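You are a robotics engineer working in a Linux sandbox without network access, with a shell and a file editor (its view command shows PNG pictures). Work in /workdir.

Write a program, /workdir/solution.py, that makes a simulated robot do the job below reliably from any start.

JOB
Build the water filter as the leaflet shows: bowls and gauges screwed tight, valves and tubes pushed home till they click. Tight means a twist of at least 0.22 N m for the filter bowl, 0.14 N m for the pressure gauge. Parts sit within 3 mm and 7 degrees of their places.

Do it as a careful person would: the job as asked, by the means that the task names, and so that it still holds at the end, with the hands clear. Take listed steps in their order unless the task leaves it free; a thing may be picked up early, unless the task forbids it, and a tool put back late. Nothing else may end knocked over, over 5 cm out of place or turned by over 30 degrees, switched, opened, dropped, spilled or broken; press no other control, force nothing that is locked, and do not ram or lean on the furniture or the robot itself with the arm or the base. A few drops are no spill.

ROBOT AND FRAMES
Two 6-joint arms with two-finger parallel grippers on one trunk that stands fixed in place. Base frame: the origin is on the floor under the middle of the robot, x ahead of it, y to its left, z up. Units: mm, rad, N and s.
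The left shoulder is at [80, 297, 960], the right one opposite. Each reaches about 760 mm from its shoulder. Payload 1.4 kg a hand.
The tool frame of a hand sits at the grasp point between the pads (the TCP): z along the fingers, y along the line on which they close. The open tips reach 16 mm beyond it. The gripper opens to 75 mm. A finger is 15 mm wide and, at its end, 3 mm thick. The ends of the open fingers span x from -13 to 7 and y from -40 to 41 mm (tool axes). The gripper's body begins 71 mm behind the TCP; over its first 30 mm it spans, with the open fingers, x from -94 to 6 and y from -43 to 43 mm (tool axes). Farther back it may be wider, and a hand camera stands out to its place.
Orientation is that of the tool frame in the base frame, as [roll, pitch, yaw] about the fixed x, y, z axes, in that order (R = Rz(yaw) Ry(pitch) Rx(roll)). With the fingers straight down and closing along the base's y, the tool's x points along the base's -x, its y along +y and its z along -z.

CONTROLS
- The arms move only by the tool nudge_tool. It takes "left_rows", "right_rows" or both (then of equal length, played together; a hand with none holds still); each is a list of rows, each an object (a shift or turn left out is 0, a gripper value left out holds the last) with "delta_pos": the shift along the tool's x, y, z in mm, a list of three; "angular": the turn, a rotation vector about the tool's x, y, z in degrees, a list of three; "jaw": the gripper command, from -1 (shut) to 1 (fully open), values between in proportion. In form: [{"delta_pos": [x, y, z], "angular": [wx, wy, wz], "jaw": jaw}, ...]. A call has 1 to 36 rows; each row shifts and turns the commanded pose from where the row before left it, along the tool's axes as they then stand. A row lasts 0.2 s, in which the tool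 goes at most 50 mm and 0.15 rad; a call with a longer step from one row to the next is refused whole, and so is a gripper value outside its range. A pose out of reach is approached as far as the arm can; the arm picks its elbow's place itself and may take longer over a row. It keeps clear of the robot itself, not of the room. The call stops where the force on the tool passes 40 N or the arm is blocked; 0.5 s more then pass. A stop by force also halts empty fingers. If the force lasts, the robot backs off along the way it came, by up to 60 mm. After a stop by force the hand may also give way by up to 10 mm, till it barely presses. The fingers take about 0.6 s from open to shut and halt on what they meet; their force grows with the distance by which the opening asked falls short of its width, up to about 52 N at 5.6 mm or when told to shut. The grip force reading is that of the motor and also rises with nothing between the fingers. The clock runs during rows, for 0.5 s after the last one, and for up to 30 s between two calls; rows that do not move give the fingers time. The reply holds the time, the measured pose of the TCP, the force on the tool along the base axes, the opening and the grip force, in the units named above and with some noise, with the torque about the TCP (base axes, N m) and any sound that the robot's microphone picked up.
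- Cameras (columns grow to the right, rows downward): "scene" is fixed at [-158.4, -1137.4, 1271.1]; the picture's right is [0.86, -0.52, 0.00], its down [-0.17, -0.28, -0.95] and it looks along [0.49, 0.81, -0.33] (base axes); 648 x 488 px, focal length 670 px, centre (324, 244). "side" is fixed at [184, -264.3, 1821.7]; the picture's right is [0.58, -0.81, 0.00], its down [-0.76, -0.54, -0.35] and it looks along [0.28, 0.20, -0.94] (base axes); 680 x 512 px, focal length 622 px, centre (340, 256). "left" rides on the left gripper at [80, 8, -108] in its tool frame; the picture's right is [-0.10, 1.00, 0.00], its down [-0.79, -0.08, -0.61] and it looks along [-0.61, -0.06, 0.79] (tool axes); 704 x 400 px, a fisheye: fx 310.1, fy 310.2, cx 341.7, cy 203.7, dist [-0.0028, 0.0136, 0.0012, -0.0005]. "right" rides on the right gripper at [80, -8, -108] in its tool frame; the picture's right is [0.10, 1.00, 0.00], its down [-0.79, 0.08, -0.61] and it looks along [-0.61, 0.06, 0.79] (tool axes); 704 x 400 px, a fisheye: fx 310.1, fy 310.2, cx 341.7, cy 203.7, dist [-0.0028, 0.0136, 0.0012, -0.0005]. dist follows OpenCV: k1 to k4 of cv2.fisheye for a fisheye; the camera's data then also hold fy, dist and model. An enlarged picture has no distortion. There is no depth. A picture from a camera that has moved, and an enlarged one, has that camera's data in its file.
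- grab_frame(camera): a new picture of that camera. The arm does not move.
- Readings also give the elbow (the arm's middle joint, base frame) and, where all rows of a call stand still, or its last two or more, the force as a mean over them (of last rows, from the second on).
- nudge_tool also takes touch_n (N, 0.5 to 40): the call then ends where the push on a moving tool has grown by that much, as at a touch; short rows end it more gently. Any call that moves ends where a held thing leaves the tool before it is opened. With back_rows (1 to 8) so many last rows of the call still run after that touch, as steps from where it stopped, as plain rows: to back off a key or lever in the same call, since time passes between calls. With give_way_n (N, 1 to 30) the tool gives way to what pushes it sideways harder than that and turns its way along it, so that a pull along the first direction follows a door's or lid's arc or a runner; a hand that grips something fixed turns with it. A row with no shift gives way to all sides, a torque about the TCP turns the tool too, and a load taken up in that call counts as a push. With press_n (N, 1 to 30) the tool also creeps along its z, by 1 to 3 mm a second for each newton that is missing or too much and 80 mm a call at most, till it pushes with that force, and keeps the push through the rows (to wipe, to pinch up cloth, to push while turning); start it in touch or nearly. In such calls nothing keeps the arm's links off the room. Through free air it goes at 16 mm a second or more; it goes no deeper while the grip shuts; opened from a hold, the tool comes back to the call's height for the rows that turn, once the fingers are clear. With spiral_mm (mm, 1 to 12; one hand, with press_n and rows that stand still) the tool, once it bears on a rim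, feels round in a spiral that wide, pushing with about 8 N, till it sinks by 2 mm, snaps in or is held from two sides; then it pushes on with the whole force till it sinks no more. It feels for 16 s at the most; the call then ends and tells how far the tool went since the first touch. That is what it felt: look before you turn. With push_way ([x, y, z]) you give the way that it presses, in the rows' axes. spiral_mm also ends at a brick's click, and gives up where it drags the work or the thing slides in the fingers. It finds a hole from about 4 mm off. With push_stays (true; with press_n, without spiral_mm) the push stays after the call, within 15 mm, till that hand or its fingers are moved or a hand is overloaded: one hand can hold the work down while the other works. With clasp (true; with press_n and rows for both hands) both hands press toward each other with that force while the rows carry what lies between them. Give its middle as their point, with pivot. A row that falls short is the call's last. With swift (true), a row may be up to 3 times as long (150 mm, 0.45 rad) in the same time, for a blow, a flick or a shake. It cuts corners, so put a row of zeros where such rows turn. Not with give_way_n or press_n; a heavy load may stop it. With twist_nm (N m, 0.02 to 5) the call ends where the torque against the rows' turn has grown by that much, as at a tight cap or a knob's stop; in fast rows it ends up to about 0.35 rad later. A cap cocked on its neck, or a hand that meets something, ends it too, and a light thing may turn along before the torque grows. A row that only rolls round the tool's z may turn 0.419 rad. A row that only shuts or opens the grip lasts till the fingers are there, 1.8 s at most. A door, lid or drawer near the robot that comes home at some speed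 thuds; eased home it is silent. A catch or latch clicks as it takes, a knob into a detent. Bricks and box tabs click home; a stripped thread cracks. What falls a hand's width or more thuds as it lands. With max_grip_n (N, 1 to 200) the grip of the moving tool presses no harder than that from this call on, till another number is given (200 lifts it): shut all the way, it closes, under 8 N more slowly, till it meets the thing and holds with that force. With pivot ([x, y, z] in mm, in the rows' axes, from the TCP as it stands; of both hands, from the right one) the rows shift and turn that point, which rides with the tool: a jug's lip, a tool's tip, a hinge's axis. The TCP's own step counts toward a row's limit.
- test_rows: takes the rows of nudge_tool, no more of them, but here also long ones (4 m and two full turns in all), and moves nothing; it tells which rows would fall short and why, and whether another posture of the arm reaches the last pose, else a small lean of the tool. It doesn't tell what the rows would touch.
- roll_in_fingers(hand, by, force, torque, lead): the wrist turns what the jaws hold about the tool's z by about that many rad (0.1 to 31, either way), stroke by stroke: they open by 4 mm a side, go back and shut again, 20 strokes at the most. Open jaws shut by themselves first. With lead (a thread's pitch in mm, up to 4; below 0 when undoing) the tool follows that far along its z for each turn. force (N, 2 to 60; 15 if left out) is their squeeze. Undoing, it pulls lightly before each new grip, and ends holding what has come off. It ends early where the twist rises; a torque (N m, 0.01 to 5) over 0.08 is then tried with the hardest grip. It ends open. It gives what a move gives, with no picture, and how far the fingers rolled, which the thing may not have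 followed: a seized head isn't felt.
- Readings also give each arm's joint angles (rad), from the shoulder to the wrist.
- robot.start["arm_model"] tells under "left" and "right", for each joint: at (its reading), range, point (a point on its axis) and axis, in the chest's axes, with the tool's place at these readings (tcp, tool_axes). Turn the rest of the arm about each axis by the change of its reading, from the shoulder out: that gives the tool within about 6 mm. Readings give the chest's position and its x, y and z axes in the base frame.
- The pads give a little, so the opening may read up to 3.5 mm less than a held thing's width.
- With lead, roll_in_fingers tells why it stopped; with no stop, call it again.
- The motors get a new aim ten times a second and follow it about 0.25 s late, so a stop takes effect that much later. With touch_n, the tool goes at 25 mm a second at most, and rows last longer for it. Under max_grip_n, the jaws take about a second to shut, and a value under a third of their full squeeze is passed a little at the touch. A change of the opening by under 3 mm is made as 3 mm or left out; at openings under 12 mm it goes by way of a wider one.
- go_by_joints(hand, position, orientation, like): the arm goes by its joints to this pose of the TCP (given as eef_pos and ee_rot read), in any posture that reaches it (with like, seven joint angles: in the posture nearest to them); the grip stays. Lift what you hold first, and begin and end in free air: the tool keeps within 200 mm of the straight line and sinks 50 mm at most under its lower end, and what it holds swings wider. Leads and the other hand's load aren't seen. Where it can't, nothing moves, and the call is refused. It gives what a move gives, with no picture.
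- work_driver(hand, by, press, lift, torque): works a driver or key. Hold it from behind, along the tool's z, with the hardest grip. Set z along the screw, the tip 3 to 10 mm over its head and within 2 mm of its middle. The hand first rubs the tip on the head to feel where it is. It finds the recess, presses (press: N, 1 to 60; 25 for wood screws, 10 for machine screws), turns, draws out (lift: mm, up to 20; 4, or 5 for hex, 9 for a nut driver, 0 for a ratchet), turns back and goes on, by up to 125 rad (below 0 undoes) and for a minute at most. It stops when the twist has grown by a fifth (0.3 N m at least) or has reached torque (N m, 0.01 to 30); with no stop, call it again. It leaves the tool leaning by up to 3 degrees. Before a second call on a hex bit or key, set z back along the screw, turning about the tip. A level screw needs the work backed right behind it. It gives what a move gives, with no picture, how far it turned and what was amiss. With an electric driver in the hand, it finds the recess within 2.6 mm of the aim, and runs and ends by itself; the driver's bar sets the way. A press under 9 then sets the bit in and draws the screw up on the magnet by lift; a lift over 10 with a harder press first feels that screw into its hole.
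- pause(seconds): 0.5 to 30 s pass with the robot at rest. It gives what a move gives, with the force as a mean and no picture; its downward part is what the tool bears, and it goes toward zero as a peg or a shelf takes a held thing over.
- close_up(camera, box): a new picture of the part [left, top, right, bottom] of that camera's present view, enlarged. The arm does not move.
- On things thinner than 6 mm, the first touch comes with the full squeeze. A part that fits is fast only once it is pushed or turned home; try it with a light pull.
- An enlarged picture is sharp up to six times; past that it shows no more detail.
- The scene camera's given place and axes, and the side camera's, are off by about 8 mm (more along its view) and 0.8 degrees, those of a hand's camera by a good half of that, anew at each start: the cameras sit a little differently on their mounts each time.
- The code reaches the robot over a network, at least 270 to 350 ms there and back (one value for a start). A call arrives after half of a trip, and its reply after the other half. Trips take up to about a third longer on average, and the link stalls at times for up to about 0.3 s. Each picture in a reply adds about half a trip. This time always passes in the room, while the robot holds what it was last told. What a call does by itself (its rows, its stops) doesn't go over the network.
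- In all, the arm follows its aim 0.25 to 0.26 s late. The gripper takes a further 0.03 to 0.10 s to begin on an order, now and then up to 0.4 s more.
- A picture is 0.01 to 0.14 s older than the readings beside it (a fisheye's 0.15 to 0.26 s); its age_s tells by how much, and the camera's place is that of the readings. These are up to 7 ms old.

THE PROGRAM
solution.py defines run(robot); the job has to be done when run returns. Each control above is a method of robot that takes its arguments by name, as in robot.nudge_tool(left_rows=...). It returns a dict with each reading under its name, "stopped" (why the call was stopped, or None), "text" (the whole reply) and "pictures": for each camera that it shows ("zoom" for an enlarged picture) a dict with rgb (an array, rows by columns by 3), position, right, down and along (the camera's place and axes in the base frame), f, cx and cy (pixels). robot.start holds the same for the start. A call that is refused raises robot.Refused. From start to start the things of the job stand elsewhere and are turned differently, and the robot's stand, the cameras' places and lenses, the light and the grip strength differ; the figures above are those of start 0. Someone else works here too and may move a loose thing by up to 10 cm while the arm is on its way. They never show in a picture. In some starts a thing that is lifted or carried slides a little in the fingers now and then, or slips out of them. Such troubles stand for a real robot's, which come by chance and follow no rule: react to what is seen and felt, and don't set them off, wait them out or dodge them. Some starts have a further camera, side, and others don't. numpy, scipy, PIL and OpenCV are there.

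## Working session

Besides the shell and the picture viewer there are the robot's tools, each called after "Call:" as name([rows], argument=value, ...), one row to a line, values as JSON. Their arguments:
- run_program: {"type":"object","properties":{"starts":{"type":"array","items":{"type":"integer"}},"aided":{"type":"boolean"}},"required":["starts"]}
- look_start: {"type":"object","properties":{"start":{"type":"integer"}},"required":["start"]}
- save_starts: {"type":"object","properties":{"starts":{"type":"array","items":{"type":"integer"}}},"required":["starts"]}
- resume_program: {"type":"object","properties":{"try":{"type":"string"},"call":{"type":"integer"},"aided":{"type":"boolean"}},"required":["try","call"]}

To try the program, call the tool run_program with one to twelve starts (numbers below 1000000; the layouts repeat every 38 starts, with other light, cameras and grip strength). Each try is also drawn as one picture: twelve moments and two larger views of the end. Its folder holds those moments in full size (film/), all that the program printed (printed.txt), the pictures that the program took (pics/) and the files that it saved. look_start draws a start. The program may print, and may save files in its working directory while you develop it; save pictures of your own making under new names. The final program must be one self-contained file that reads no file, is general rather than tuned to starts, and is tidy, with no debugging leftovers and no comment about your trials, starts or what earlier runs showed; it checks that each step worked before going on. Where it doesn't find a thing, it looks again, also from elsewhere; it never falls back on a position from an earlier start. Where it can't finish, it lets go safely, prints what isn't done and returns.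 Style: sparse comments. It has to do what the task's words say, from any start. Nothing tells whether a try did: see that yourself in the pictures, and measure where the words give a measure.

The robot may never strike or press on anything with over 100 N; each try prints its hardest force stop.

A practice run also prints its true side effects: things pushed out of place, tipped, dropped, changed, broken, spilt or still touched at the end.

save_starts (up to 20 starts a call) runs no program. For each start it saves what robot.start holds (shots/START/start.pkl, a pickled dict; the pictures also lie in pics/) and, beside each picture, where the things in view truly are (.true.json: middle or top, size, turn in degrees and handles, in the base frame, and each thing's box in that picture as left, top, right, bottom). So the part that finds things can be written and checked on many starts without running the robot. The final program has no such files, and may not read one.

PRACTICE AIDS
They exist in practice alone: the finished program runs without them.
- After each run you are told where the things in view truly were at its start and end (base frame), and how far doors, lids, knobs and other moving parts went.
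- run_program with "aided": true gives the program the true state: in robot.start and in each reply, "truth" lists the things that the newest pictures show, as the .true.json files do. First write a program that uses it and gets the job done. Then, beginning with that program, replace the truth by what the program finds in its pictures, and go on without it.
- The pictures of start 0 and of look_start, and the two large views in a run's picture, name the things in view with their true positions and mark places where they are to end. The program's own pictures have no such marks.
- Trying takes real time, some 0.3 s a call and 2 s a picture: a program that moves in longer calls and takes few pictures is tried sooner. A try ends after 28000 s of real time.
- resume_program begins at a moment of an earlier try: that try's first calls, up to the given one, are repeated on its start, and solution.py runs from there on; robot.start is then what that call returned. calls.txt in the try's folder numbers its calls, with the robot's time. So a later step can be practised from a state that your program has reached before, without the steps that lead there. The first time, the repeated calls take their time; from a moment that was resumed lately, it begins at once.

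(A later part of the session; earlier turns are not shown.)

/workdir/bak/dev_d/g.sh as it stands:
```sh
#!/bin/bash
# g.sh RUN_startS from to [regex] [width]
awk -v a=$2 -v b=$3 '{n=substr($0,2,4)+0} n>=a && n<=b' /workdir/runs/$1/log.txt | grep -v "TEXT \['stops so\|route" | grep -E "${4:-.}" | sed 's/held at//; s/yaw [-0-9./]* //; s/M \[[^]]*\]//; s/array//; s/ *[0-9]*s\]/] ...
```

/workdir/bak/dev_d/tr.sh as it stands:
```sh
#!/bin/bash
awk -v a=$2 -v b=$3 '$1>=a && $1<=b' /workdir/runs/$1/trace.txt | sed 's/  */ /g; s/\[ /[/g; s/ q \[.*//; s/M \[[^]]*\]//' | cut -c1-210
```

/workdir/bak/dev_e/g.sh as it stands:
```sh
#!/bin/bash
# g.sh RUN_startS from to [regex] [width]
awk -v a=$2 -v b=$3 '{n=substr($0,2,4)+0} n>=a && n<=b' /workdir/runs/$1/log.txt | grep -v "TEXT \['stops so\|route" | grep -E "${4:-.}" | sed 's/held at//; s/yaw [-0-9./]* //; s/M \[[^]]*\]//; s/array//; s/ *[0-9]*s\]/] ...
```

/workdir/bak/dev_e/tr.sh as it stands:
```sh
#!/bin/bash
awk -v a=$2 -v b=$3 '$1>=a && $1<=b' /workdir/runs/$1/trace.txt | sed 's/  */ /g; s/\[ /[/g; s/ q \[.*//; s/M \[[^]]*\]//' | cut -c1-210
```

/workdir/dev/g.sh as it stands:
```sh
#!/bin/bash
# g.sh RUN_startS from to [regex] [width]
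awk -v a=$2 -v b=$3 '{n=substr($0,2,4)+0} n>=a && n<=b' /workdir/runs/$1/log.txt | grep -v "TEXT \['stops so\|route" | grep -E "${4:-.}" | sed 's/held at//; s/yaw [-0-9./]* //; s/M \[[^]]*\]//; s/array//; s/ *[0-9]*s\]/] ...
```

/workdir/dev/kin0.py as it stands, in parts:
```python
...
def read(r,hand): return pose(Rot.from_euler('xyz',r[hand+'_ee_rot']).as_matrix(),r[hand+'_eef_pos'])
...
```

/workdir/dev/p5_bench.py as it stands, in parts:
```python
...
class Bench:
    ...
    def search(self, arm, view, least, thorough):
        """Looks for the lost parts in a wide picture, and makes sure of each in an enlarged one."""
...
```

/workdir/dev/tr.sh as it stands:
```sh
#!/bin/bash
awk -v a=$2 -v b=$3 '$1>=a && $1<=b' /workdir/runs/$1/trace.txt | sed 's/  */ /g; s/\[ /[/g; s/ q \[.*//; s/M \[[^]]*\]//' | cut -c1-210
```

Call:
run_program(starts=[114,115,116,117,118,119,120,121,122,123,124,125], aided=true)

```text
start 114: the program ran to its end; ended at 425 s after 204 calls; force stops 0; side effects: none; picture: runs/056_start114/film.png
truly, at the start (base frame, mm): bowl gasket middle [415.0, 73.0, 755.0], turned -90.0 degrees; sediment cartridge middle [530.0, 405.0, 782.0], turned 81.0 degrees; bowl gasket middle [415.0, -15.0, 755.0], turned -90.0 degrees; carbon cartridge middle [364.0, 328.0, 782.0], turned 160.0 degrees; bowl gasket middle [415.0, -103.0, 755.0], turned -90.0 degrees; polishing cartridge middle [474.0, 238.0, 782.0], turned -152.0 degrees; filter bowl middle [761.0, -331.0, 767.0], turned 51.0 degrees; filter bowl middle [372.0, -457.0, 767.0], turned 25.0 degrees; filter bowl middle [429.0, -338.0, 767.0], turned -175.0 degrees; pressure gauge middle [401.0, 182.0, 757.0], turned 7.0 degrees; inlet valve middle [576.0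, 281.0, 751.0], turned -152.0 degrees; inlet tube middle [492.0, -380.0, 781.0], turned -90.0 degrees; pressure gauge middle [632.0, 356.0, 757.0], turned 103.0 degrees; outlet valve middle [481.0, -471.0, 751.0], turned 135.0 degrees; outlet tube middle [548.0, -380.0, 781.0], turned -90.0 degrees
truly, at the end (base frame, mm): bowl gasket middle [574.0, 65.0, 773.0], turned -46.0 degrees; sediment cartridge middle [530.0, 405.0, 782.0], turned 81.0 degrees; bowl gasket middle [572.0, -16.0, 773.0], turned -136.0 degrees; carbon cartridge middle [364.0, 328.0, 782.0], turned 160.0 degrees; bowl gasket middle [573.0, -95.0, 773.0], turned -151.0 degrees; polishing cartridge middle [474.0, 238.0, 782.0], turned -152.0 degrees; filter bowl middle [761.0, -331.0, 767.0], turned 51.0 degrees; filter bowl middle [372.0, -457.0, 767.0], turned 25.0 degrees; filter bowl middle [429.0, -338.0, 767.0], turned -175.0 degrees; pressure gauge middle [401.0, 182.0, 757.0], turned 7.0 degrees; inlet valve middle [576.0, 281.0, 751.0], turned -152.0 degrees; inlet tube middle [492.0, -380.0, 781.0], turned -90.0 degrees; pressure gauge middle [632.0, 356.0, 757.0], turned 103.0 degrees; outlet valve middle [481.0, -471.0, 751.0], turned 135.0 degrees; outlet tube middle [548.0, -380.0, 781.0], turned -90.0 degrees
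Trying again: the gasket does not go in.
The water filter is built.

start 115: the program ran to its end; ended at 975 s after 546 calls; force stops 0; side effects: none; picture: runs/056_start115/film.png
truly, at the start (base frame, mm): bowl gasket middle [415.0, 173.0, 755.0], turned -90.0 degrees; sediment cartridge middle [430.0, 405.0, 782.0], turned 173.0 degrees; bowl gasket middle [415.0, 85.0, 755.0], turned -90.0 degrees; carbon cartridge middle [368.0, 260.0, 782.0], turned -136.0 degrees; bowl gasket middle [415.0, -3.0, 755.0], turned -90.0 degrees; polishing cartridge middle [519.0, 492.0, 782.0], turned -70.0 degrees; filter bowl middle [368.0, -351.0, 767.0], turned 0.0 degrees; filter bowl middle [441.0, -165.0, 767.0], turned -39.0 degrees; filter bowl middle [691.0, -197.0, 767.0], turned 144.0 degrees; pressure gauge middle [446.0, 270.0, 757.0], turned 8.0 degrees; inlet valve middle [371.0, 490.0, 751.0], turned -59.0 degrees; inlet tube middle [492.0, -280.0, 781.0], turned -90.0 degrees; pressure gauge middle [567.0, 399.0, 757.0], turned 127.0 degrees; outlet valve middle [489.0, -42.0, 751.0], turned -2.0 degrees; outlet tube middle [548.0, -280.0, 781.0], turned -90.0 degrees
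truly, at the end (base frame, mm): bowl gasket middle [572.0, 165.0, 773.0], turned -2.0 degrees; sediment cartridge middle [430.0, 405.0, 782.0], turned 173.0 degrees; bowl gasket middle [573.0, 85.0, 773.0], turned -42.0 degrees; carbon cartridge middle [368.0, 260.0, 782.0], turned -136.0 degrees; bowl gasket middle [573.0, 6.0, 773.0], turned -40.0 degrees; polishing cartridge middle [519.0, 492.0, 782.0], turned -70.0 degrees; filter bowl middle [368.0, -351.0, 767.0], turned 0.0 degrees; filter bowl middle [441.0, -165.0, 767.0], turned -39.0 degrees; filter bowl middle [691.0, -197.0, 767.0], turned 144.0 degrees; pressure gauge middle [446.0, 270.0, 757.0], turned 8.0 degrees; inlet valve middle [371.0, 490.0, 751.0], turned -59.0 degrees; inlet tube middle [492.0, -280.0, 781.0], turned -90.0 degrees; pressure gauge middle [567.0, 399.0, 757.0], turned 127.0 degrees; outlet valve middle [489.0, -42.0, 751.0], turned -2.0 degrees; outlet tube middle [548.0, -280.0, 781.0], turned -90.0 degrees
Trying again: the gasket does not go in.
Trying again: the gasket does not go in.
Trying again: the gasket does not go in.
Trying again: the gasket does not go in.
Trying again: the gasket does not go in.
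The water filter is built.

start 116: the program ran to its end; ended at 663 s after 342 calls; force stops 0; side effects: none; picture: runs/056_start116/film.png
truly, at the start (base frame, mm): bowl gasket middle [365.0, 123.0, 755.0], turned -90.0 degrees; sediment cartridge middle [658.0, 301.0, 782.0], turned 30.0 degrees; bowl gasket middle [365.0, 35.0, 755.0], turned -90.0 degrees; carbon cartridge middle [500.0, 386.0, 782.0], turned -176.0 degrees; bowl gasket middle [365.0, -53.0, 755.0], turned -90.0 degrees; polishing cartridge middle [377.0, 223.0, 782.0], turned -150.0 degrees; filter bowl middle [351.0, -217.0, 767.0], turned 61.0 degrees; filter bowl middle [393.0, -431.0, 767.0], turned -105.0 degrees; filter bowl middle [632.0, -299.0, 767.0], turned -82.0 degrees; pressure gauge middle [578.0, 433.0, 757.0], turned 112.0 degrees; inlet valve middle [316.0, 227.0, 751.0], turned -9.0 degrees; inlet tube middle [442.0, -330.0, 781.0], turned -90.0 degrees; pressure gauge middle [550.0, 298.0, 757.0], turned 110.0 degrees; outlet valve middle [328.0, -411.0, 751.0], turned 19.0 degrees; outlet tube middle [498.0, -330.0, 781.0], turned -90.0 degrees
truly, at the end (base frame, mm): bowl gasket middle [523.0, 115.0, 773.0], turned -119.0 degrees; sediment cartridge middle [658.0, 301.0, 782.0], turned 30.0 degrees; bowl gasket middle [523.0, 35.0, 773.0], turned -36.0 degrees; carbon cartridge middle [500.0, 386.0, 782.0], turned -176.0 degrees; bowl gasket middle [523.0, -45.0, 773.0], turned -151.0 degrees; polishing cartridge middle [377.0, 223.0, 782.0], turned -150.0 degrees; filter bowl middle [351.0, -217.0, 767.0], turned 61.0 degrees; filter bowl middle [393.0, -431.0, 767.0], turned -105.0 degrees; filter bowl middle [632.0, -299.0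, 767.0], turned -82.0 degrees; pressure gauge middle [578.0, 433.0, 757.0], turned 112.0 degrees; inlet valve middle [316.0, 227.0, 751.0], turned -9.0 degrees; inlet tube middle [442.0, -330.0, 781.0], turned -90.0 degrees; pressure gauge middle [550.0, 298.0, 757.0], turned 110.0 degrees; outlet valve middle [328.0, -411.0, 751.0], turned 19.0 degrees; outlet tube middle [498.0, -330.0, 781.0], turned -90.0 degrees
Trying again: the gasket does not go in.
Trying again: the gasket does not go in.
Trying again: the gasket does not go in.
The water filter is built.

start 117: the program ran to its end; ended at 664 s after 327 calls; force stops 0; side effects: none; picture: runs/056_start117/film.png
truly, at the start (base frame, mm): bowl gasket middle [365.0, 73.0, 755.0], turned -90.0 degrees; sediment cartridge middle [477.0, 387.0, 782.0], turned -14.0 degrees; bowl gasket middle [365.0, -15.0, 755.0], turned -90.0 degrees; carbon cartridge middle [409.0, 202.0, 782.0], turned -73.0 degrees; bowl gasket middle [365.0, -103.0, 755.0], turned -90.0 degrees; polishing cartridge middle [301.0, 312.0, 782.0], turned 3.0 degrees; filter bowl middle [361.0, -469.0, 767.0], turned 143.0 degrees; filter bowl middle [324.0, -341.0, 767.0], turned -166.0 degrees; filter bowl middle [539.0, -248.0, 767.0], turned 163.0 degrees; pressure gauge middle [551.0, 189.0, 757.0], turned -168.0 degrees; inlet valve middle [327.0, 213.0, 751.0], turned -163.0 degrees; inlet tube middle [442.0, -380.0, 781.0], turned -90.0 degrees; pressure gauge middle [356.0, 412.0, 757.0], turned 0.0 degrees; outlet valve middle [370.0, -205.0, 751.0], turned -128.0 degrees; outlet tube middle [498.0, -380.0, 781.0], turned -90.0 degrees
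truly, at the end (base frame, mm): bowl gasket middle [523.0, 64.0, 773.0], turned -42.0 degrees; sediment cartridge middle [477.0, 387.0, 782.0], turned -14.0 degrees; bowl gasket middle [523.0, -15.0, 773.0], turned -91.0 degrees; carbon cartridge middle [409.0, 202.0, 782.0], turned -73.0 degrees; bowl gasket middle [523.0, -95.0, 773.0], turned 104.0 degrees; polishing cartridge middle [301.0, 312.0, 782.0], turned 3.0 degrees; filter bowl middle [361.0, -469.0, 767.0], turned 143.0 degrees; filter bowl middle [324.0, -341.0, 767.0], turned -166.0 degrees; filter bowl middle [539.0, -248.0, 767.0], turned 163.0 degrees; pressure gauge middle [551.0, 189.0, 757.0], turned -168.0 degrees; inlet valve middle [327.0, 213.0, 751.0], turned -163.0 degrees; inlet tube middle [442.0, -380.0, 781.0], turned -90.0 degrees; pressure gauge middle [356.0, 412.0, 757.0], turned 0.0 degrees; outlet valve middle [370.0, -205.0, 751.0], turned -128.0 degrees; outlet tube middle [498.0, -380.0, 781.0], turned -90.0 degrees
Trying again: the gasket does not go in.
Trying again: the gasket does not go in.
The water filter is built.

start 118: the program ran to its end; ended at 394 s after 189 calls; force stops 0; side effects: none; picture: runs/056_start118/film.png
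truly, at the start (base frame, mm): bowl gasket middle [365.0, -27.0, 755.0], turned -90.0 degrees; sediment cartridge middle [496.0, 327.0, 782.0], turned -36.0 degrees; bowl gasket middle [365.0, -115.0, 755.0], turned -90.0 degrees; carbon cartridge middle [438.0, 226.0, 782.0], turned 125.0 degrees; bowl gasket middle [365.0, -203.0, 755.0], turned -90.0 degrees; polishing cartridge middle [572.0, 187.0, 782.0], turned -152.0 degrees; filter bowl middle [303.0, -347.0, 767.0], turned 29.0 degrees; filter bowl middle [706.0, -436.0, 767.0], turned -85.0 degrees; filter bowl middle [547.0, -388.0, 767.0], turned 15.0 degrees; pressure gauge middle [479.0, 121.0, 757.0], turned 8.0 degrees; inlet valve middle [354.0, 76.0, 751.0], turned -114.0 degrees; inlet tube middle [442.0, -480.0, 781.0], turned -90.0 degrees; pressure gauge middle [307.0, 192.0, 757.0], turned -63.0 degrees; outlet valve middle [431.0, -313.0, 751.0], turned 22.0 degrees; outlet tube middle [498.0, -480.0, 781.0], turned -90.0 degrees
truly, at the end (base frame, mm): bowl gasket middle [524.0, -35.0, 773.0], turned -152.0 degrees; sediment cartridge middle [496.0, 327.0, 782.0], turned -36.0 degrees; bowl gasket middle [523.0, -115.0, 773.0], turned -60.0 degrees; carbon cartridge middle [438.0, 226.0, 782.0], turned 125.0 degrees; bowl gasket middle [523.0, -195.0, 773.0], turned -74.0 degrees; polishing cartridge middle [572.0, 187.0, 782.0], turned -152.0 degrees; filter bowl middle [303.0, -347.0, 767.0], turned 29.0 degrees; filter bowl middle [706.0, -436.0, 767.0], turned -85.0 degrees; filter bowl middle [547.0, -388.0, 767.0], turned 15.0 degrees; pressure gauge middle [479.0, 121.0, 757.0], turned 8.0 degrees; inlet valve middle [354.0, 76.0, 751.0], turned -114.0 degrees; inlet tube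 middle [442.0, -480.0, 781.0], turned -90.0 degrees; pressure gauge middle [307.0, 192.0, 757.0], turned -63.0 degrees; outlet valve middle [431.0, -313.0, 751.0], turned 22.0 degrees; outlet tube middle [498.0, -480.0, 781.0], turned -90.0 degrees
The water filter is built.

start 119: the program ran to its end; ended at 1022 s after 518 calls; force stops 0; side effects: none; picture: runs/056_start119/film.png
truly, at the start (base frame, mm): bowl gasket middle [415.0, 123.0, 755.0], turned -90.0 degrees; sediment cartridge middle [544.0, 292.0, 782.0], turned -32.0 degrees; bowl gasket middle [415.0, 35.0, 755.0], turned -90.0 degrees; carbon cartridge middle [439.0, 212.0, 782.0], turned -110.0 degrees; bowl gasket middle [415.0, -53.0, 755.0], turned -90.0 degrees; polishing cartridge middle [445.0, 320.0, 782.0], turned 108.0 degrees; filter bowl middle [394.0, -354.0, 767.0], turned 74.0 degrees; filter bowl middle [559.0, -236.0, 767.0], turned 102.0 degrees; filter bowl middle [488.0, -391.0, 767.0], turned -26.0 degrees; pressure gauge middle [552.0, 487.0, 757.0], turned 52.0 degrees; inlet valve middle [462.0, 392.0, 751.0], turned -118.0 degrees; inlet tube middle [492.0, -330.0, 781.0], turned -90.0 degrees; pressure gauge middle [634.0, 335.0, 757.0], turned -124.0 degrees; outlet valve middle [646.0, -396.0, 751.0], turned 30.0 degrees; outlet tube middle [548.0, -330.0, 781.0], turned -90.0 degrees
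truly, at the end (base frame, mm): bowl gasket middle [573.0, 115.0, 773.0], turned -51.0 degrees; sediment cartridge middle [544.0, 292.0, 782.0], turned -32.0 degrees; bowl gasket middle [573.0, 34.0, 773.0], turned -44.0 degrees; carbon cartridge middle [439.0, 212.0, 782.0], turned -110.0 degrees; bowl gasket middle [572.0, -45.0, 773.0], turned -140.0 degrees; polishing cartridge middle [445.0, 320.0, 782.0], turned 108.0 degrees; filter bowl middle [394.0, -354.0, 767.0], turned 74.0 degrees; filter bowl middle [559.0, -236.0, 767.0], turned 102.0 degrees; filter bowl middle [488.0, -391.0, 767.0], turned -26.0 degrees; pressure gauge middle [552.0, 487.0, 757.0], turned 52.0 degrees; inlet valve middle [462.0, 392.0, 751.0], turned -118.0 degrees; inlet tube middle [492.0, -330.0, 781.0], turned -90.0 degrees; pressure gauge middle [634.0, 335.0, 757.0], turned -124.0 degrees; outlet valve middle [646.0, -396.0, 751.0], turned 30.0 degrees; outlet tube middle [548.0, -330.0, 781.0], turned -90.0 degrees
Trying again: the gasket does not go in.
Trying again: the gasket does not go in.
Trying again: the gasket does not go in.
Trying again: the gasket does not go in.
Trying again: the gasket does not go in.
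The water filter is built.

start 120: the program ran to its end; ended at 1068 s after 529 calls; force stops 0; side effects: none; picture: runs/056_start120/film.png
truly, at the start (base frame, mm): bowl gasket middle [415.0, -27.0, 755.0], turned -90.0 degrees; sediment cartridge middle [694.0, 180.0, 782.0], turned -81.0 degrees; bowl gasket middle [415.0, -115.0, 755.0], turned -90.0 degrees; carbon cartridge middle [599.0, 138.0, 782.0], turned 45.0 degrees; bowl gasket middle [415.0, -203.0, 755.0], turned -90.0 degrees; polishing cartridge middle [481.0, -16.0, 782.0], turned 107.0 degrees; filter bowl middle [444.0, -387.0, 767.0], turned 50.0 degrees; filter bowl middle [692.0, -404.0, 767.0], turned -93.0 degrees; filter bowl middle [338.0, -291.0, 767.0], turned 67.0 degrees; pressure gauge middle [490.0, 104.0, 757.0], turned 116.0 degrees; inlet valve middle [537.0, 208.0, 751.0], turned -48.0 degrees; inlet tube middle [492.0, -480.0, 781.0], turned -90.0 degrees; pressure gauge middle [414.0, 172.0, 757.0], turned -76.0 degrees; outlet valve middle [414.0, -526.0, 751.0], turned -138.0 degrees; outlet tube middle [548.0, -480.0, 781.0], turned -90.0 degrees
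truly, at the end (base frame, mm): bowl gasket middle [419.0, -22.0, 755.0], turned -100.0 degrees; sediment cartridge middle [694.0, 180.0, 782.0], turned -81.0 degrees; bowl gasket middle [572.0, -115.0, 773.0], turned -167.0 degrees; carbon cartridge middle [599.0, 138.0, 782.0], turned 45.0 degrees; bowl gasket middle [573.0, -194.0, 773.0], turned 131.0 degrees; polishing cartridge middle [484.0, -16.0, 782.0], turned 108.0 degrees; filter bowl middle [444.0, -387.0, 767.0], turned 50.0 degrees; filter bowl middle [692.0, -404.0, 767.0], turned -93.0 degrees; filter bowl middle [338.0, -291.0, 767.0], turned 67.0 degrees; pressure gauge middle [490.0, 104.0, 757.0], turned 116.0 degrees; inlet valve middle [537.0, 208.0, 751.0], turned -48.0 degrees; inlet tube middle [492.0, -480.0, 781.0], turned -90.0 degrees; pressure gauge middle [414.0, 172.0, 757.0], turned -76.0 degrees; outlet valve middle [414.0, -526.0, 751.0], turned -138.0 degrees; outlet tube middle [548.0, -480.0, 781.0], turned -90.0 degrees; leaflet middle [744.0, -96.0, 873.0], turned -90.0 degrees
Trying again: the gasket slipped out of the fingers.
Trying again: the gasket slipped out of the fingers.
Trying again: the gasket does not go in.
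Trying again: the gasket does not go in.
Trying again: the gasket does not go in.
Trying again: the gasket slipped out of the fingers.
Trying again: the gasket slipped out of the fingers.
Trying again: the gasket does not go in.

start 121: the program ran to its end; ended at 1000 s after 486 calls; force stops 0; side effects: none; picture: runs/056_start121/film.png
truly, at the start (base frame, mm): bowl gasket middle [415.0, -27.0, 755.0], turned -90.0 degrees; sediment cartridge middle [410.0, 288.0, 782.0], turned 60.0 degrees; bowl gasket middle [415.0, -115.0, 755.0], turned -90.0 degrees; carbon cartridge middle [524.0, 335.0, 782.0], turned -158.0 degrees; bowl gasket middle [415.0, -203.0, 755.0], turned -90.0 degrees; polishing cartridge middle [490.0, 143.0, 782.0], turned -36.0 degrees; filter bowl middle [552.0, -557.0, 767.0], turned 136.0 degrees; filter bowl middle [733.0, -458.0, 767.0], turned -7.0 degrees; filter bowl middle [409.0, -325.0, 767.0], turned -119.0 degrees; pressure gauge middle [664.0, 250.0, 757.0], turned 129.0 degrees; inlet valve middle [424.0, 55.0, 751.0], turned -126.0 degrees; inlet tube middle [492.0, -480.0, 781.0], turned -90.0 degrees; pressure gauge middle [323.0, 221.0, 757.0], turned -59.0 degrees; outlet valve middle [394.0, -509.0, 751.0], turned -26.0 degrees; outlet tube middle [548.0, -480.0, 781.0], turned -90.0 degrees
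truly, at the end (base frame, mm): bowl gasket middle [573.0, -35.0, 773.0], turned -141.0 degrees; sediment cartridge middle [410.0, 288.0, 782.0], turned 60.0 degrees; bowl gasket middle [573.0, -115.0, 773.0], turned -66.0 degrees; carbon cartridge middle [524.0, 335.0, 782.0], turned -158.0 degrees; bowl gasket middle [573.0, -195.0, 773.0], turned -162.0 degrees; polishing cartridge middle [490.0, 143.0, 782.0], turned -36.0 degrees; filter bowl middle [552.0, -557.0, 767.0], turned 136.0 degrees; filter bowl middle [733.0, -458.0, 767.0], turned -7.0 degrees; filter bowl middle [409.0, -325.0, 767.0], turned -119.0 degrees; pressure gauge middle [664.0, 250.0, 757.0], turned 129.0 degrees; inlet valve middle [424.0, 55.0, 751.0], turned -126.0 degrees; inlet tube middle [492.0, -480.0, 781.0], turned -90.0 degrees; pressure gauge middle [323.0, 221.0, 757.0], turned -59.0 degrees; outlet valve middle [394.0, -509.0, 751.0], turned -26.0 degrees; outlet tube middle [548.0, -480.0, 781.0], turned -90.0 degrees
Trying again: the gasket does not go in.
Trying again: the gasket does not go in.
Trying again: the gasket does not go in.
Trying again: the gasket does not go in.
The water filter is built.

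start 122: the program ran to its end; ended at 1836 s after 972 calls; force stops 0; side effects: none; picture: runs/056_start122/film.png
truly, at the start (base frame, mm): bowl gasket middle [415.0, -27.0, 755.0], turned -90.0 degrees; sediment cartridge middle [749.0, 152.0, 782.0], turned -134.0 degrees; bowl gasket middle [415.0, -115.0, 755.0], turned -90.0 degrees; carbon cartridge middle [486.0, -98.0, 782.0], turned 34.0 degrees; bowl gasket middle [415.0, -203.0, 755.0], turned -90.0 degrees; polishing cartridge middle [403.0, 251.0, 782.0], turned -63.0 degrees; filter bowl middle [376.0, -311.0, 767.0], turned 5.0 degrees; filter bowl middle [500.0, -366.0, 767.0], turned 68.0 degrees; filter bowl middle [647.0, -377.0, 767.0], turned -10.0 degrees; pressure gauge middle [451.0, 47.0, 757.0], turned 174.0 degrees; inlet valve middle [326.0, 223.0, 751.0], turned 114.0 degrees; inlet tube middle [492.0, -480.0, 781.0], turned -90.0 degrees; pressure gauge middle [544.0, 333.0, 757.0], turned 116.0 degrees; outlet valve middle [379.0, -486.0, 751.0], turned 87.0 degrees; outlet tube middle [548.0, -480.0, 781.0], turned -90.0 degrees
truly, at the end (base frame, mm): bowl gasket middle [573.0, -35.0, 773.0], turned 138.0 degrees; sediment cartridge middle [749.0, 152.0, 782.0], turned -134.0 degrees; bowl gasket middle [572.0, -115.0, 773.0], turned -83.0 degrees; carbon cartridge middle [489.0, -94.0, 782.0], turned 33.0 degrees; bowl gasket middle [574.0, -195.0, 784.0], turned -47.0 degrees; polishing cartridge middle [403.0, 251.0, 782.0], turned -63.0 degrees; filter bowl middle [376.0, -311.0, 767.0], turned 5.0 degrees; filter bowl middle [500.0, -366.0, 767.0], turned 68.0 degrees; filter bowl middle [647.0, -377.0, 767.0], turned -10.0 degrees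; pressure gauge middle [451.0, 47.0, 757.0], turned 174.0 degrees; inlet valve middle [326.0, 223.0, 751.0], turned 114.0 degrees; inlet tube middle [492.0, -480.0, 781.0], turned -90.0 degrees; pressure gauge middle [544.0, 333.0, 757.0], turned 116.0 degrees; outlet valve middle [379.0, -486.0, 751.0], turned 87.0 degrees; outlet tube middle [548.0, -480.0, 781.0], turned -90.0 degrees; leaflet middle [754.0, -115.0, 873.0], turned -90.0 degrees
Trying again: the gasket does not go in.
Trying again: the gasket does not go in.
Trying again: the gasket does not go in.
Trying again: the gasket does not go in.
Trying again: the gasket does not go in.
Trying again: the gasket does not go in.
Trying again: the gasket does not go in.
Trying again: the gasket does not go in.
Trying again: the gasket does not go in.
Trying again: the gasket does not go in.

start 123: the program ran to its end; ended at 712 s after 358 calls; force stops 0; side effects: none; picture: runs/056_start123/film.png
truly, at the start (base frame, mm): bowl gasket middle [415.0, 123.0, 755.0], turned -90.0 degrees; sediment cartridge middle [547.0, 271.0, 782.0], turned 92.0 degrees; bowl gasket middle [415.0, 35.0, 755.0], turned -90.0 degrees; carbon cartridge middle [418.0, 222.0, 782.0], turned 2.0 degrees; bowl gasket middle [415.0, -53.0, 755.0], turned -90.0 degrees; polishing cartridge middle [664.0, 442.0, 782.0], turned -134.0 degrees; filter bowl middle [550.0, -217.0, 767.0], turned -24.0 degrees; filter bowl middle [688.0, -281.0, 767.0], turned 64.0 degrees; filter bowl middle [399.0, -422.0, 767.0], turned -133.0 degrees; pressure gauge middle [584.0, 375.0, 757.0], turned 19.0 degrees; inlet valve middle [710.0, 326.0, 751.0], turned -92.0 degrees; inlet tube middle [492.0, -330.0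, 781.0], turned -90.0 degrees; pressure gauge middle [449.0, 359.0, 757.0], turned 1.0 degrees; outlet valve middle [484.0, -42.0, 751.0], turned -173.0 degrees; outlet tube middle [548.0, -330.0, 781.0], turned -90.0 degrees
truly, at the end (base frame, mm): bowl gasket middle [430.0, 120.0, 755.0], turned -97.0 degrees; sediment cartridge middle [547.0, 271.0, 782.0], turned 92.0 degrees; bowl gasket middle [574.0, 35.0, 784.0], turned 1.0 degrees; carbon cartridge middle [418.0, 222.0, 782.0], turned 2.0 degrees; bowl gasket middle [577.0, -44.0, 786.0], turned -148.0 degrees; polishing cartridge middle [664.0, 442.0, 782.0], turned -134.0 degrees; filter bowl middle [550.0, -217.0, 767.0], turned -24.0 degrees; filter bowl middle [688.0, -281.0, 767.0], turned 64.0 degrees; filter bowl middle [399.0, -422.0, 767.0], turned -133.0 degrees; pressure gauge middle [584.0, 375.0, 757.0], turned 19.0 degrees; inlet valve middle [710.0, 326.0, 751.0], turned -92.0 degrees; inlet tube middle [492.0, -330.0, 781.0], turned -90.0 degrees; pressure gauge middle [449.0, 359.0, 757.0], turned 1.0 degrees; outlet valve middle [484.0, -42.0, 751.0], turned -173.0 degrees; outlet tube middle [548.0, -330.0, 781.0], turned -90.0 degrees; leaflet middle [754.0, 35.0, 873.0], turned -90.0 degrees
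Trying again: the gasket slipped out of the fingers.
Trying again: the gasket slipped out of the fingers.
Trying again: the gasket slipped out of the fingers.
Trying again: the gasket does not go in.
Trying again: the gasket does not go in.

start 124: the program ran to its end; ended at 541 s after 275 calls; force stops 0; side effects: none; picture: runs/056_start124/film.png
truly, at the start (base frame, mm): bowl gasket middle [415.0, 73.0, 755.0], turned -90.0 degrees; sediment cartridge middle [467.0, 189.0, 782.0], turned -72.0 degrees; bowl gasket middle [415.0, -15.0, 755.0], turned -90.0 degrees; carbon cartridge middle [438.0, 269.0, 782.0], turned -159.0 degrees; bowl gasket middle [415.0, -103.0, 755.0], turned -90.0 degrees; polishing cartridge middle [508.0, 269.0, 782.0], turned -126.0 degrees; filter bowl middle [675.0, -309.0, 767.0], turned 146.0 degrees; filter bowl middle [417.0, -200.0, 767.0], turned 15.0 degrees; filter bowl middle [545.0, -308.0, 767.0], turned -20.0 degrees; pressure gauge middle [602.0, 305.0, 757.0], turned 74.0 degrees; inlet valve middle [574.0, 469.0, 751.0], turned -99.0 degrees; inlet tube middle [492.0, -380.0, 781.0], turned -90.0 degrees; pressure gauge middle [736.0, 283.0, 757.0], turned -166.0 degrees; outlet valve middle [386.0, -303.0, 751.0], turned -98.0 degrees; outlet tube middle [548.0, -380.0, 781.0], turned -90.0 degrees
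truly, at the end (base frame, mm): bowl gasket middle [572.0, 65.0, 773.0], turned -43.0 degrees; sediment cartridge middle [467.0, 189.0, 782.0], turned -72.0 degrees; bowl gasket middle [573.0, -15.0, 773.0], turned -144.0 degrees; carbon cartridge middle [438.0, 269.0, 782.0], turned -159.0 degrees; bowl gasket middle [578.0, -16.0, 788.0], turned -145.0 degrees; polishing cartridge middle [508.0, 269.0, 782.0], turned -126.0 degrees; filter bowl middle [675.0, -309.0, 767.0], turned 146.0 degrees; filter bowl middle [417.0, -200.0, 767.0], turned 15.0 degrees; filter bowl middle [545.0, -308.0, 767.0], turned -20.0 degrees; pressure gauge middle [602.0, 305.0, 757.0], turned 74.0 degrees; inlet valve middle [574.0, 469.0, 751.0], turned -99.0 degrees; inlet tube middle [492.0, -380.0, 781.0], turned -90.0 degrees; pressure gauge middle [736.0, 283.0, 757.0], turned -166.0 degrees; outlet valve middle [386.0, -303.0, 751.0], turned -98.0 degrees; outlet tube middle [548.0, -380.0, 781.0], turned -90.0 degrees; leaflet middle [749.0, 4.0, 873.0], turned -90.0 degrees
Trying again: the gasket does not go in.
Trying again: the gasket does not go in.
Trying again: no gasket can be taken.

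start 125: the program ran to its end; ended at 518 s after 248 calls; force stops 0; side effects: none; picture: runs/056_start125/film.png
truly, at the start (base frame, mm): bowl gasket middle [415.0, 173.0, 755.0], turned -90.0 degrees; sediment cartridge middle [384.0, 332.0, 782.0], turned -134.0 degrees; bowl gasket middle [415.0, 85.0, 755.0], turned -90.0 degrees; carbon cartridge middle [480.0, 68.0, 782.0], turned -175.0 degrees; bowl gasket middle [415.0, -3.0, 755.0], turned -90.0 degrees; polishing cartridge middle [424.0, 265.0, 782.0], turned 133.0 degrees; filter bowl middle [583.0, -352.0, 767.0], turned 173.0 degrees; filter bowl middle [336.0, -302.0, 766.0], turned 131.0 degrees; filter bowl middle [702.0, -225.0, 767.0], turned -169.0 degrees; pressure gauge middle [429.0, 437.0, 757.0], turned 180.0 degrees; inlet valve middle [534.0, 376.0, 751.0], turned -167.0 degrees; inlet tube middle [492.0, -280.0, 781.0], turned -90.0 degrees; pressure gauge middle [470.0, 356.0, 757.0], turned 98.0 degrees; outlet valve middle [542.0, -182.0, 751.0], turned 14.0 degrees; outlet tube middle [548.0, -280.0, 781.0], turned -90.0 degrees
truly, at the end (base frame, mm): bowl gasket middle [573.0, 165.0, 773.0], turned 149.0 degrees; sediment cartridge middle [384.0, 332.0, 782.0], turned -134.0 degrees; bowl gasket middle [573.0, 85.0, 773.0], turned -72.0 degrees; carbon cartridge middle [482.0, 66.0, 782.0], turned -175.0 degrees; bowl gasket middle [573.0, 5.0, 773.0], turned -167.0 degrees; polishing cartridge middle [424.0, 265.0, 782.0], turned 133.0 degrees; filter bowl middle [583.0, -352.0, 767.0], turned 173.0 degrees; filter bowl middle [336.0, -302.0, 766.0], turned 131.0 degrees; filter bowl middle [702.0, -225.0, 767.0], turned -169.0 degrees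; pressure gauge middle [429.0, 437.0, 757.0], turned 180.0 degrees; inlet valve middle [534.0, 376.0, 751.0], turned -167.0 degrees; inlet tube middle [492.0, -280.0, 781.0], turned -90.0 degrees; pressure gauge middle [470.0, 356.0, 757.0], turned 98.0 degrees; outlet valve middle [542.0, -182.0, 751.0], turned 14.0 degrees; outlet tube middle [548.0, -280.0, 781.0], turned -90.0 degrees
Trying again: the gasket slipped out of the fingers.
Trying again: the gasket does not go in.
The water filter is built.
```

```bash
cd /workdir/dev; ./g.sh 056_start115 60 125 "dip|see_held|entered|TROUBLE|grip" 170 | head -50
```

```text
[ 73] grip F [ 1.3 -0.4 0.6] gap 35.2 grip 4.6
[ 79] grip F [ 3.3 -0.7 3.1] gap 54.3 grip 21.9
[ 80] see_held 0.9927536231884058 [ 4.4 79.7 49.3] lean [-0.7 -0.1] err [ 0.3 -0.3 -0.7] tilt 0.7/1
[ 82] see_held 0.9930555555555556 [ 8.3 80.3 52.7] lean [ 0.1 -0.3] err [ 0.3 0.3 -0.3] tilt 0.3/1
[ 84] dip [ 1.4 -0.1 -3.6 0. -0.5 0.3] F [-5.1 2.3 5.3] gap 54.3 grip 22.0
[ 86] see_held 0.9818181818181818 [ 9. 80.4 45.7] lean [ 1.2 -0.5] err [ 0. 0.4 -0.3] tilt 1.3/1
[ 88] see_held 0.986013986013986 [ 9.1 81. 49.7] lean [ 0.6 -0.4] err [ 1.2 0.9 -0.3] tilt 0.7/1
[ 90] grip F [ 1.4 -0.4 -3. ] gap 54.3 grip 22.4
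[ 91] see_held 0.9858156028368794 [ 9.3 80.7 50.1] lean [ 0.9 -0.4] err [ 0.3 0.7 -0.9] tilt 1.0/1
[ 93] dip [ 8.2 -0.9 -0.6 -0.5 -2.3 0.5] F [-7.7 2.7 4.8] gap 54.3 grip 22.2
[ 95] see_held 0.993103448275862 [17.4 79. 50.1] lean [-2.2 0.5] err [ 0.3 0. -0.9] tilt 2.3/2
[ 97] see_held 0.9865771812080537 [18.1 79. 53.2] lean [-2.9 0.6] err [ 0.9 0. -0.8] tilt 2.9/3
[ 99] grip F [ 4.9 -1.4 -2.5] gap 54.3 grip 22.6
[ 102] see_held 0.9930555555555556 [ 9.9 80.2 53. ] lean [0.2 0.1] err [ 0.9 0.2 -1. ] tilt 0.2/0
[ 103] see_held 0.9861111111111112 [ 9.8 80.2 52.9] lean [0.2 0.1] err [ 0.8 0.2 -1.1] tilt 0.2/0
[ 105] dip [-0.3 -1.2 -5.1 -0.4 -0.5 0.3] F [-9.5 2.7 3.6] gap 54.3 grip 21.9
[ 107] see_held 0.9537037037037037 [ 7.4 80.5 41.5] lean [0.8 0.1] err [ 0.4 0.5 -0.5] tilt 0.8/1
[ 107] entered gasket 32 calls
[ 108] lower to 7.0 got [ 0.5 0.3 11.6] F [-3.6 1.2 0.8] gap 54.3 grip 22.5
[ 123] grip F [-0.8 0.4 1.5] gap 31.9 grip 4.6
```

```bash
cd /workdir/dev; ./tr.sh 056_start115 80 110 | cut -c1-190; cat /workdir/runs/056_*/log.txt | grep " dip" | sed 's/.*dip \[//; s/\].*//' | awk '{n++; z=$3; b=int(z+20.5)-20; h[b]++} END{for(k=-11;k<4;k++) printf "%d:%d ",k,h[k]; print n}'
```

```text
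81 l hop<settle<align 7 at [7.8 80.6 69.5] moved [0.1 1. -5. -0. 0. 0.1] short [1.2 -0.8 -0.6 0.1 -0.3 0.3] F [2.6 -1.6 1.4]  gap 54.1 grip 22.3 room 6.5
84 l follow<dip<enter 38 at [8.6 80. 62.2] moved [1.4 -0.3 -6.9 -0.2 -0.6 -0. ] short [-2.6 1.1 -6.3 0.4 0.9 0.1] F [-5.1 2.3 5.3]  gap 54.3 grip 22.0 room 6.2
85 l relax<enter<fit_gasket 2 at [8.4 79.9 62.8] moved [-0.2 -0.1 0.6 -0. 0.3 -0. ] short [0.2 -0.2 -0.4 0. -0.4 -0. ] F [4.8 -1.5 0.6]  gap 54.3 grip 22.3 room 6.4
87 l follow<line<enter 5 at [7.8 81. 66.2] moved [-0. 0.5 3.9 -0. -0. 0.1] short [-1.6 -0.1 4.4 0.1 0.4 -0.1] F [1.9 -0.7 -3.5]  gap 54.3 grip 22.6 room 5.6
89 l grip<poise<enter 1 at [8.1 81. 66.6] moved [0.3 -0. 0.5 -0. -0. 0. ] short [-1.7 0.2 2.3 0.1 0.3 -0. ] F [2. -2.1 -3.1]  gap 54.3 grip 22.0 room 5.5
90 l grip<poise<enter 2 at [8.3 80.9 67.3] moved [0.3 -0.1 0.7 -0. -0. 0. ] short [-1.7 0.4 1.3 0.1 0.3 -0. ] F [1.4 -0.4 -3. ]  gap 54.3 grip 22.4 room 5.5
93 l follow<dip<enter 39 at [14.6 79.5 65.2] moved [6.5 -1.3 -1.4 -0.9 -3.2 0. ] short [-8.7 1.7 -8.1 0.7 2.6 -0.1] F [-7.7 2.7 4.8]  gap 54.3 grip 22.2 room 5.6
94 l relax<enter<fit_gasket 2 at [15.2 79.4 66.1] moved [0.6 -0.1 0.8 -0. -0.2 0. ] short [-1. -0.2 -1.8 0. 0.3 -0.1] F [10.3 -3.2 2.4]  gap 54.3 grip 22.4 room 5.7
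96 l follow<line<enter 3 at [15.7 79.3 69.7] moved [0.5 -0. 3.1 -0.1 -0.3 -0.1] short [-2.1 0.2 1. 0.2 0.6 0.1] F [5.2 -1.3 -2.6]  gap 54.3 grip 22.0 room 6.4
98 l grip<poise<enter 1 at [15.7 79.3 69.9] moved [0. -0. 0.2 -0. -0. 0. ] short [-1.7 0.5 1. 0.2 0.4 0.1] F [4.8 -1.3 -1.8]  gap 54.3 grip 22.4 room 6.5
99 l grip<poise<enter 2 at [15.8 79.3 70.1] moved [0.1 -0. 0.2 -0. -0. -0. ] short [-1.8 0.6 0.5 0.2 0.4 0.1] F [4.9 -1.4 -2.5]  gap 54.3 grip 22.6 room 6.7
100 l follow<line<settle 4 at [9.5 80.3 76. ] moved [-6.3 1. 5.8 0.4 2.1 -0.2] short [-3.8 0.7 -4.8 0. 1.2 -0.7] F [-3.7 0.6 0.4]  gap 54.3 grip 21.8 room 10.9
101 l hop<settle<align 7 at [9.8 79.9 71.2] moved [2.7 -1. -3.2 -0.2 -0.4 0. ] short [-1.7 -0.6 -2.2 -0.1 0.2 -0.7] F [3.5 -0.8 0.5]  gap 54.3 grip 22.3 room 7.7
105 l follow<dip<enter 38 at [6.8 80.7 60.9] moved [-1.4 0.2 -8.6 -0.3 -0.7 0. ] short [-1. 0.8 -4.7 0.4 0.9 0. ] F [-9.5 2.7 3.6]  gap 54.3 grip 21.9 room 6.2
106 l relax<enter<fit_gasket 2 at [5.4 80.9 58. ] moved [-1.5 0.2 -2.9 -0. 0.2 -0. ] short [1.1 -0.9 3. 0.1 -0.2 -0.1] F [9.6 -1.4 -1.6]  gap 54.3 grip 22.3 room 6.3
108 l follow<line<lower 4 at [7.4 80.7 58.2] moved [1.6 -0.2 0.1 -0.1 -0.2 -0. ] short [2. -1.1 -5. -0.1 -0.4 0.1] F [-3.6 1.2 0.8]  gap 54.3 grip 22.5 room 6.0
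109 l relax<let_go<fit_gasket 2 at [5.7 81.1 56.4] moved [-1.8 0.5 -1.8 0.1 0.2 0. ] short [1.6 -0.4 1. -0. -0.1 0. ] F [10.4 -3.1 -1.9]  gap 54.3 grip 22.2 room 6.0
110 l relax<let_go<fit_gasket 2 at [3.5 81.9 57.7] moved [-2.2 0.8 1.3 0. 0.2 0.1] short [2.2 -0.9 -1.3 -0.1 -0.2 -0.1] F [9.6 -2.4 -2. ]  gap 69.3 grip 0.0 room 10.0
-11:0 -10:2 -9:6 -8:3 -7:1 -6:5 -5:15 -4:25 -3:42 -2:81 -1:104 0:25 1:2 2:0 3:0 311
```

```bash
cd /workdir/dev; cat > dips.py <<'F'
import sys,glob,re,numpy as np
np.set_printoptions(suppress=True,precision=1,linewidth=150)
def nums(s): return np.array([float(x) for x in re.findall(r'-?\d+\.?\d*',s)])
rows=[]
for d in sorted(glob.glob(f'/workdir/runs/{sys.argv[1]}*')):
    L=open(d+'/log.txt').read().splitlines(); k=0
    for i,l in enumerate(L):
        if ' plan ' in l: k=0
        if ' '+sys.argv[2]+' [' in l:
            r=nums(l.split(sys.argv[2]+' [')[1].split(']')[0]); m=next((x for x in L[i+1:i+6] if 'see_held' in x),None)
            if m is None: continue
            at=nums(m.split('held at [')[1].split(']')[0]); lean=nums(m.split('lean [')[1].split(']')[0])
            e=nums(m.split('err [')[1].split(']')[0]) if 'err [' in m else np.zeros(3); tt=float(m.rsplit('/',1)[1]) if 'err [' in m else -1
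            y=(at[1]+40)%80-40; rows.append((int(d.split('start')[1]),int(l[1:5]),k,*r[:3],at[0]-8.5-e[0],y-e[1],at[2]-49.4-e[2],*lean,tt)); k+=1
R=np.array(rows); raised=R[:,8]+25*np.radians(R[:,11])
print('n',len(R),'in',(raised<-1.5).sum(),'first',(R[:,2]==0).sum(),'first in',((raised<-1.5)&(R[:,2]==0)).sum())
for r in R[R[:,2]==0][:int(sys.argv[3])]: print(r)
F
python3 dips.py 056 dip 26
```

```text
n 311 in 26 first 56 first in 14
[114.   83.    0.    1.2  -0.9  -4.5   0.4  -0.9  -2.4   2.   -1.6   3. ]
[114.  169.    0.   -0.8  -0.6  -9.5  -1.6  -1.  -11.4   0.9  -0.3   1. ]
[114.  195.    0.    1.8   1.1  -3.1  -0.6  -1.   -4.4   1.7   0.8   2. ]
[115.   84.    0.    1.4  -0.1  -3.6   0.5   0.   -3.4   1.2  -0.5   1. ]
[115.  131.    0.    1.8  -0.4  -5.2   1.2  -0.   -3.4   6.4   0.    6. ]
[115.  217.    0.    5.2  -1.5  -0.9   4.5  -1.    1.6  -1.1   0.6   2. ]
[115.  298.    0.    6.1  -3.   -0.7   5.3  -1.9  -0.4   2.5  -0.7   2. ]
[115.  394.    0.    3.5  -3.   -1.5   2.5  -5.    2.6  -1.4   0.9   2. ]
[115.  481.    0.    3.6  -1.4  -1.1   3.5  -1.    1.6  -0.4   0.3   1. ]
[116.   77.    0.   -1.1   0.1  -8.6  -0.6  -1.1  -5.4   0.3   0.3   1. ]
[116.  102.    0.    1.3   0.   -4.4   0.5   0.1  -2.4   0.9  -1.    2. ]
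[116.  190.    0.    4.2  -3.   -1.8   3.4  -3.    0.6   0.7   0.3   0. ]
[116.  271.    0.    2.6   1.2  -5.6   1.1   0.8  -3.3   7.6   4.2   8. ]
[117.   79.    0.    1.8   0.4  -2.9   1.4  -0.   -1.4   0.8  -0.1   0. ]
[117.  160.    0.    1.1  -0.4  -4.9   0.3  -0.2  -4.4   3.8   2.2   5. ]
[117.  249.    0.    0.    3.3  -3.   -0.5   0.   -2.4   0.3  -0.3   0. ]
[117.  318.    0.   -0.2  -0.  -10.4  -0.5  -0.9  -9.4   0.5  -1.2   1. ]
[118.   83.    0.    0.9   2.2  -2.9   1.5   3.    0.6  -0.5  -0.8   1. ]
[118.  145.    0.   -1.   -1.5  -8.9  -1.5  -0.   -7.4   0.1   0.6   1. ]
[118.  170.    0.   -0.1  -2.2  -6.1   0.4  -2.5  -3.4   2.8  -9.1   9. ]
[119.   82.    0.    0.4  -1.4  -3.3   0.5  -1.   -1.4  -0.3   0.3   1. ]
[119.  166.    0.    0.4  -2.7   0.8   1.5  -1.   -0.4  -0.   -0.2   0. ]
[119.  246.    0.    1.8  -0.7  -5.2   1.2  -0.8  -3.4   6.8  -3.    7. ]
[119.  331.    0.    2.2   1.1  -4.1   1.3   0.9  -2.4   3.9   2.3   5. ]
[119.  419.    0.    1.6   0.9  -1.8   0.5   0.   -1.4  -0.8  -0.7   1. ]
[119.  509.    0.    1.1   0.2  -5.1   0.2  -0.1  -6.4   4.7   1.5   5. ]
```

```bash
cd /workdir/dev; ./g.sh 056_start124 170 290 "plan|check|TROUBLE|see gasket|grip F|put|entered" 150 | awk '!(/grip F/ && /gap 5[34]/)' | head -40; echo; ./g.sh 056_start123 60 360 "plan|check|TROUBLE|STOP|grip F|put|entered" 150 | awk '!(/grip F/ && /gap 5[34]/)' | head -40
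```

```text
[ 175] TROUBLE Trouble the gasket does not go in
[ 189] check gasket False [ 4.9 0.9 12. -8.5 29.1 -0. ] TRUE [14. 2. 46.] tilt 30 want [ 8.5 0. 33. ]
[ 189] plan gasket at [-149. -88. 15.] c8.7 right h3 t30 98 seat 1.4s
[ 192] see gasket True (([-148.6, -88.9, 15.2]), 'err [ 1.4 -0.9 0.2] tilt 0.1/0')
[ 194] see gasket True (([-148.9, -87.6, 15.4]), 'err [1.1 0.4 0.4] tilt 0.2/0')
[ 195] see gasket True (([-148.9, -87.5, 15.3]), 'err [1.1 0.5 0.3] tilt 0.2/0')
[ 200] grip F [4.1 0.4 2.5] gap 32.6 grip 5.7
[ 268] TROUBLE Trouble the gasket does not go in
[ 273] TROUBLE Trouble no gasket can be taken
[ 275] TROUBLE Abort 

[ 70] grip F [ 2.4 -1.1 0.3] gap 39.0 grip 5.9
[ 71] STOP nudge_tool stopped in row 7 (left hand): the held thing left the tool
[ 71] TROUBLE Trouble the gasket slipped out of the fingers
[ 94] plan gasket at [-151. 89. 15.] c5.0 left h3 t25 300 seat 1.4s
[ 104] grip F [1.6 0.6 3.2] gap 43.4 grip 7.5
[ 108] grip F [-2. 0. 3.] gap 38.7 grip 6.0
[ 109] STOP nudge_tool stopped in row 6 (left hand): the held thing left the tool
[ 109] TROUBLE Trouble the gasket slipped out of the fingers
[ 114] plan gasket at [-152. -1. 15.] c6.2 left h3 t25 262 seat 1.7s
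[ 127] grip F [ 1.6 -0.1 2. ] gap 32.3 grip 5.8
[ 179] STOP nudge_tool stopped in row 4 (left hand): the held thing left the tool
[ 179] TROUBLE Trouble the gasket slipped out of the fingers
[ 189] check gasket False [ 0.8 -0.3 11.2 23.3 13.1 -0. ] TRUE [ 9. -2. 45.] tilt 26 want [ 8.5 0. 33. ]
[ 189] plan gasket at [10. -1. 44.] c30.4 left h3 t50 308 seat 0.8s
[ 200] grip F [ 4.1 -1.9 0.6] gap 55.0 grip 8.4
[ 264] TROUBLE Trouble the gasket does not go in
[ 270] plan gasket at [-149. -90. 16.] c5.9 right h3 t25 90 seat 1.0s
[ 281] grip F [-1.3 -1.1 2.9] gap 32.6 grip 4.5
[ 287] grip F [2.6 1.6 0.8] gap 55.0 grip 23.2
[ 300] grip F [-4.3 -1.3 -0.6] gap 55.0 grip 27.7
[ 309] grip F [ 0.2 0.4 -1.5] gap 55.0 grip 28.2
[ 319] grip F [ 1.9 0. -2.8] gap 55.0 grip 27.2
[ 328] grip F [ 1.8 1.1 -2.4] gap 55.0 grip 27.8
[ 337] grip F [ 6.3 3.5 -2.6] gap 55.0 grip 27.5
[ 346] grip F [ 0.3 0.7 -2.6] gap 55.0 grip 27.4
[ 353] TROUBLE Trouble the gasket does not go in
```

```bash
cd /workdir/dev; cat > rg.py <<'F'
import sys,glob,re
out=[]
for d in sorted(sum((glob.glob(f'/workdir/runs/{a}*') for a in sys.argv[1:]),[])):
    L=open(d+'/log.txt').read().splitlines(); T={int(l.split()[0]):l for l in open(d+'/trace.txt')}
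    plan=None
    for i,l in enumerate(L):
        if ' plan ' in l: plan=l if 'plan gasket' in l else None; gaps=[]
        if plan and ' grip F' in l:
            n=int(l[1:5]); gaps.append(float(re.search(r'gap (\S+)',l)[1])); nxt=T.get(n+1,'')
            if 'lift' in nxt:
                z=float(T[n].split('at [')[1].split(']')[0].split()[2]); m=re.search(r'at \[(.*?)\].* h(\d+) t(\d+) (\d+)',plan)
                slip=any('slipped' in x and int(x[1:5])<=n+1 for x in L[i:i+4]); hd=int(m[4]); off=abs((hd%180)-90)
                out.append((off,int(m[3]),int(m[2]),gaps,z,float(re.search(r'gap (\S+)',nxt)[1]),'SLIP' if slip else '',d[-8:],n)); plan=None
import collections
for o in sorted(out):
    if o[6] or o[3][-1]>37.5: print(*o)
print(len(out),collections.Counter((o[0]//15*15,o[1],o[2],round(o[3][-1]/3)*3) for o in out if not o[6] and o[3][-1]<=37.5))
F
python3 rg.py 055 056
```

```text
0 25 3 [32.2] 23.4 30.5 SLIP _start76 75
22 25 3 [38.8] 24.3 32.9  start122 246
23 25 3 [38.7] 24.0 32.5  _start85 72
23 25 3 [39.0] 23.0 18.9 SLIP start123 70
30 25 3 [43.4, 38.7] 28.0 6.7 SLIP start123 108
30 30 3 [41.5, 38.8] 26.6 38.2  _start44 224
38 25 3 [49.0, 43.0] 26.8 23.9 SLIP start125 101
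38 30 3 [45.3, 44.0] 25.8 18.5 SLIP start120 99
38 30 3 [47.3, 44.4] 25.9 11.2 SLIP start120 395
38 30 3 [48.1, 41.0] 27.8 20.7 SLIP _start44 153
38 30 3 [50.0, 44.4] 26.0 11.1 SLIP _start44 179
45 25 3 [54.2, 45.7] 28.5 26.2 SLIP _start44 79
45 25 3 [55.0, 44.0] 29.4 17.6 SLIP start120 77
45 25 3 [57.1, 45.9] 28.3 27.9 SLIP _start44 203
45 30 3 [51.9, 52.1] 25.5 35.2 SLIP start120 417
76 Counter({(0, 25, 3, 33): 12, (0, 20, 3, 33): 10, (15, 25, 3, 36): 7, (0, 0, 3, 33): 7, (15, 20, 3, 36): 6, (0, 30, 3, 33): 4, (15, 30, 3, 36): 3, (0, 20, 3, 36): 2, (0, 15, 3, 33): 2, (15, 15, 3, 36): 2, (0, 25, 3, 30): 1, (15, 25, 3, 33): 1, (0, 20, 3, 30): 1, (0, 0, 3, 36): 1, (0, 25, 3, 36): 1, (0, 30, 3, 36): 1})
```

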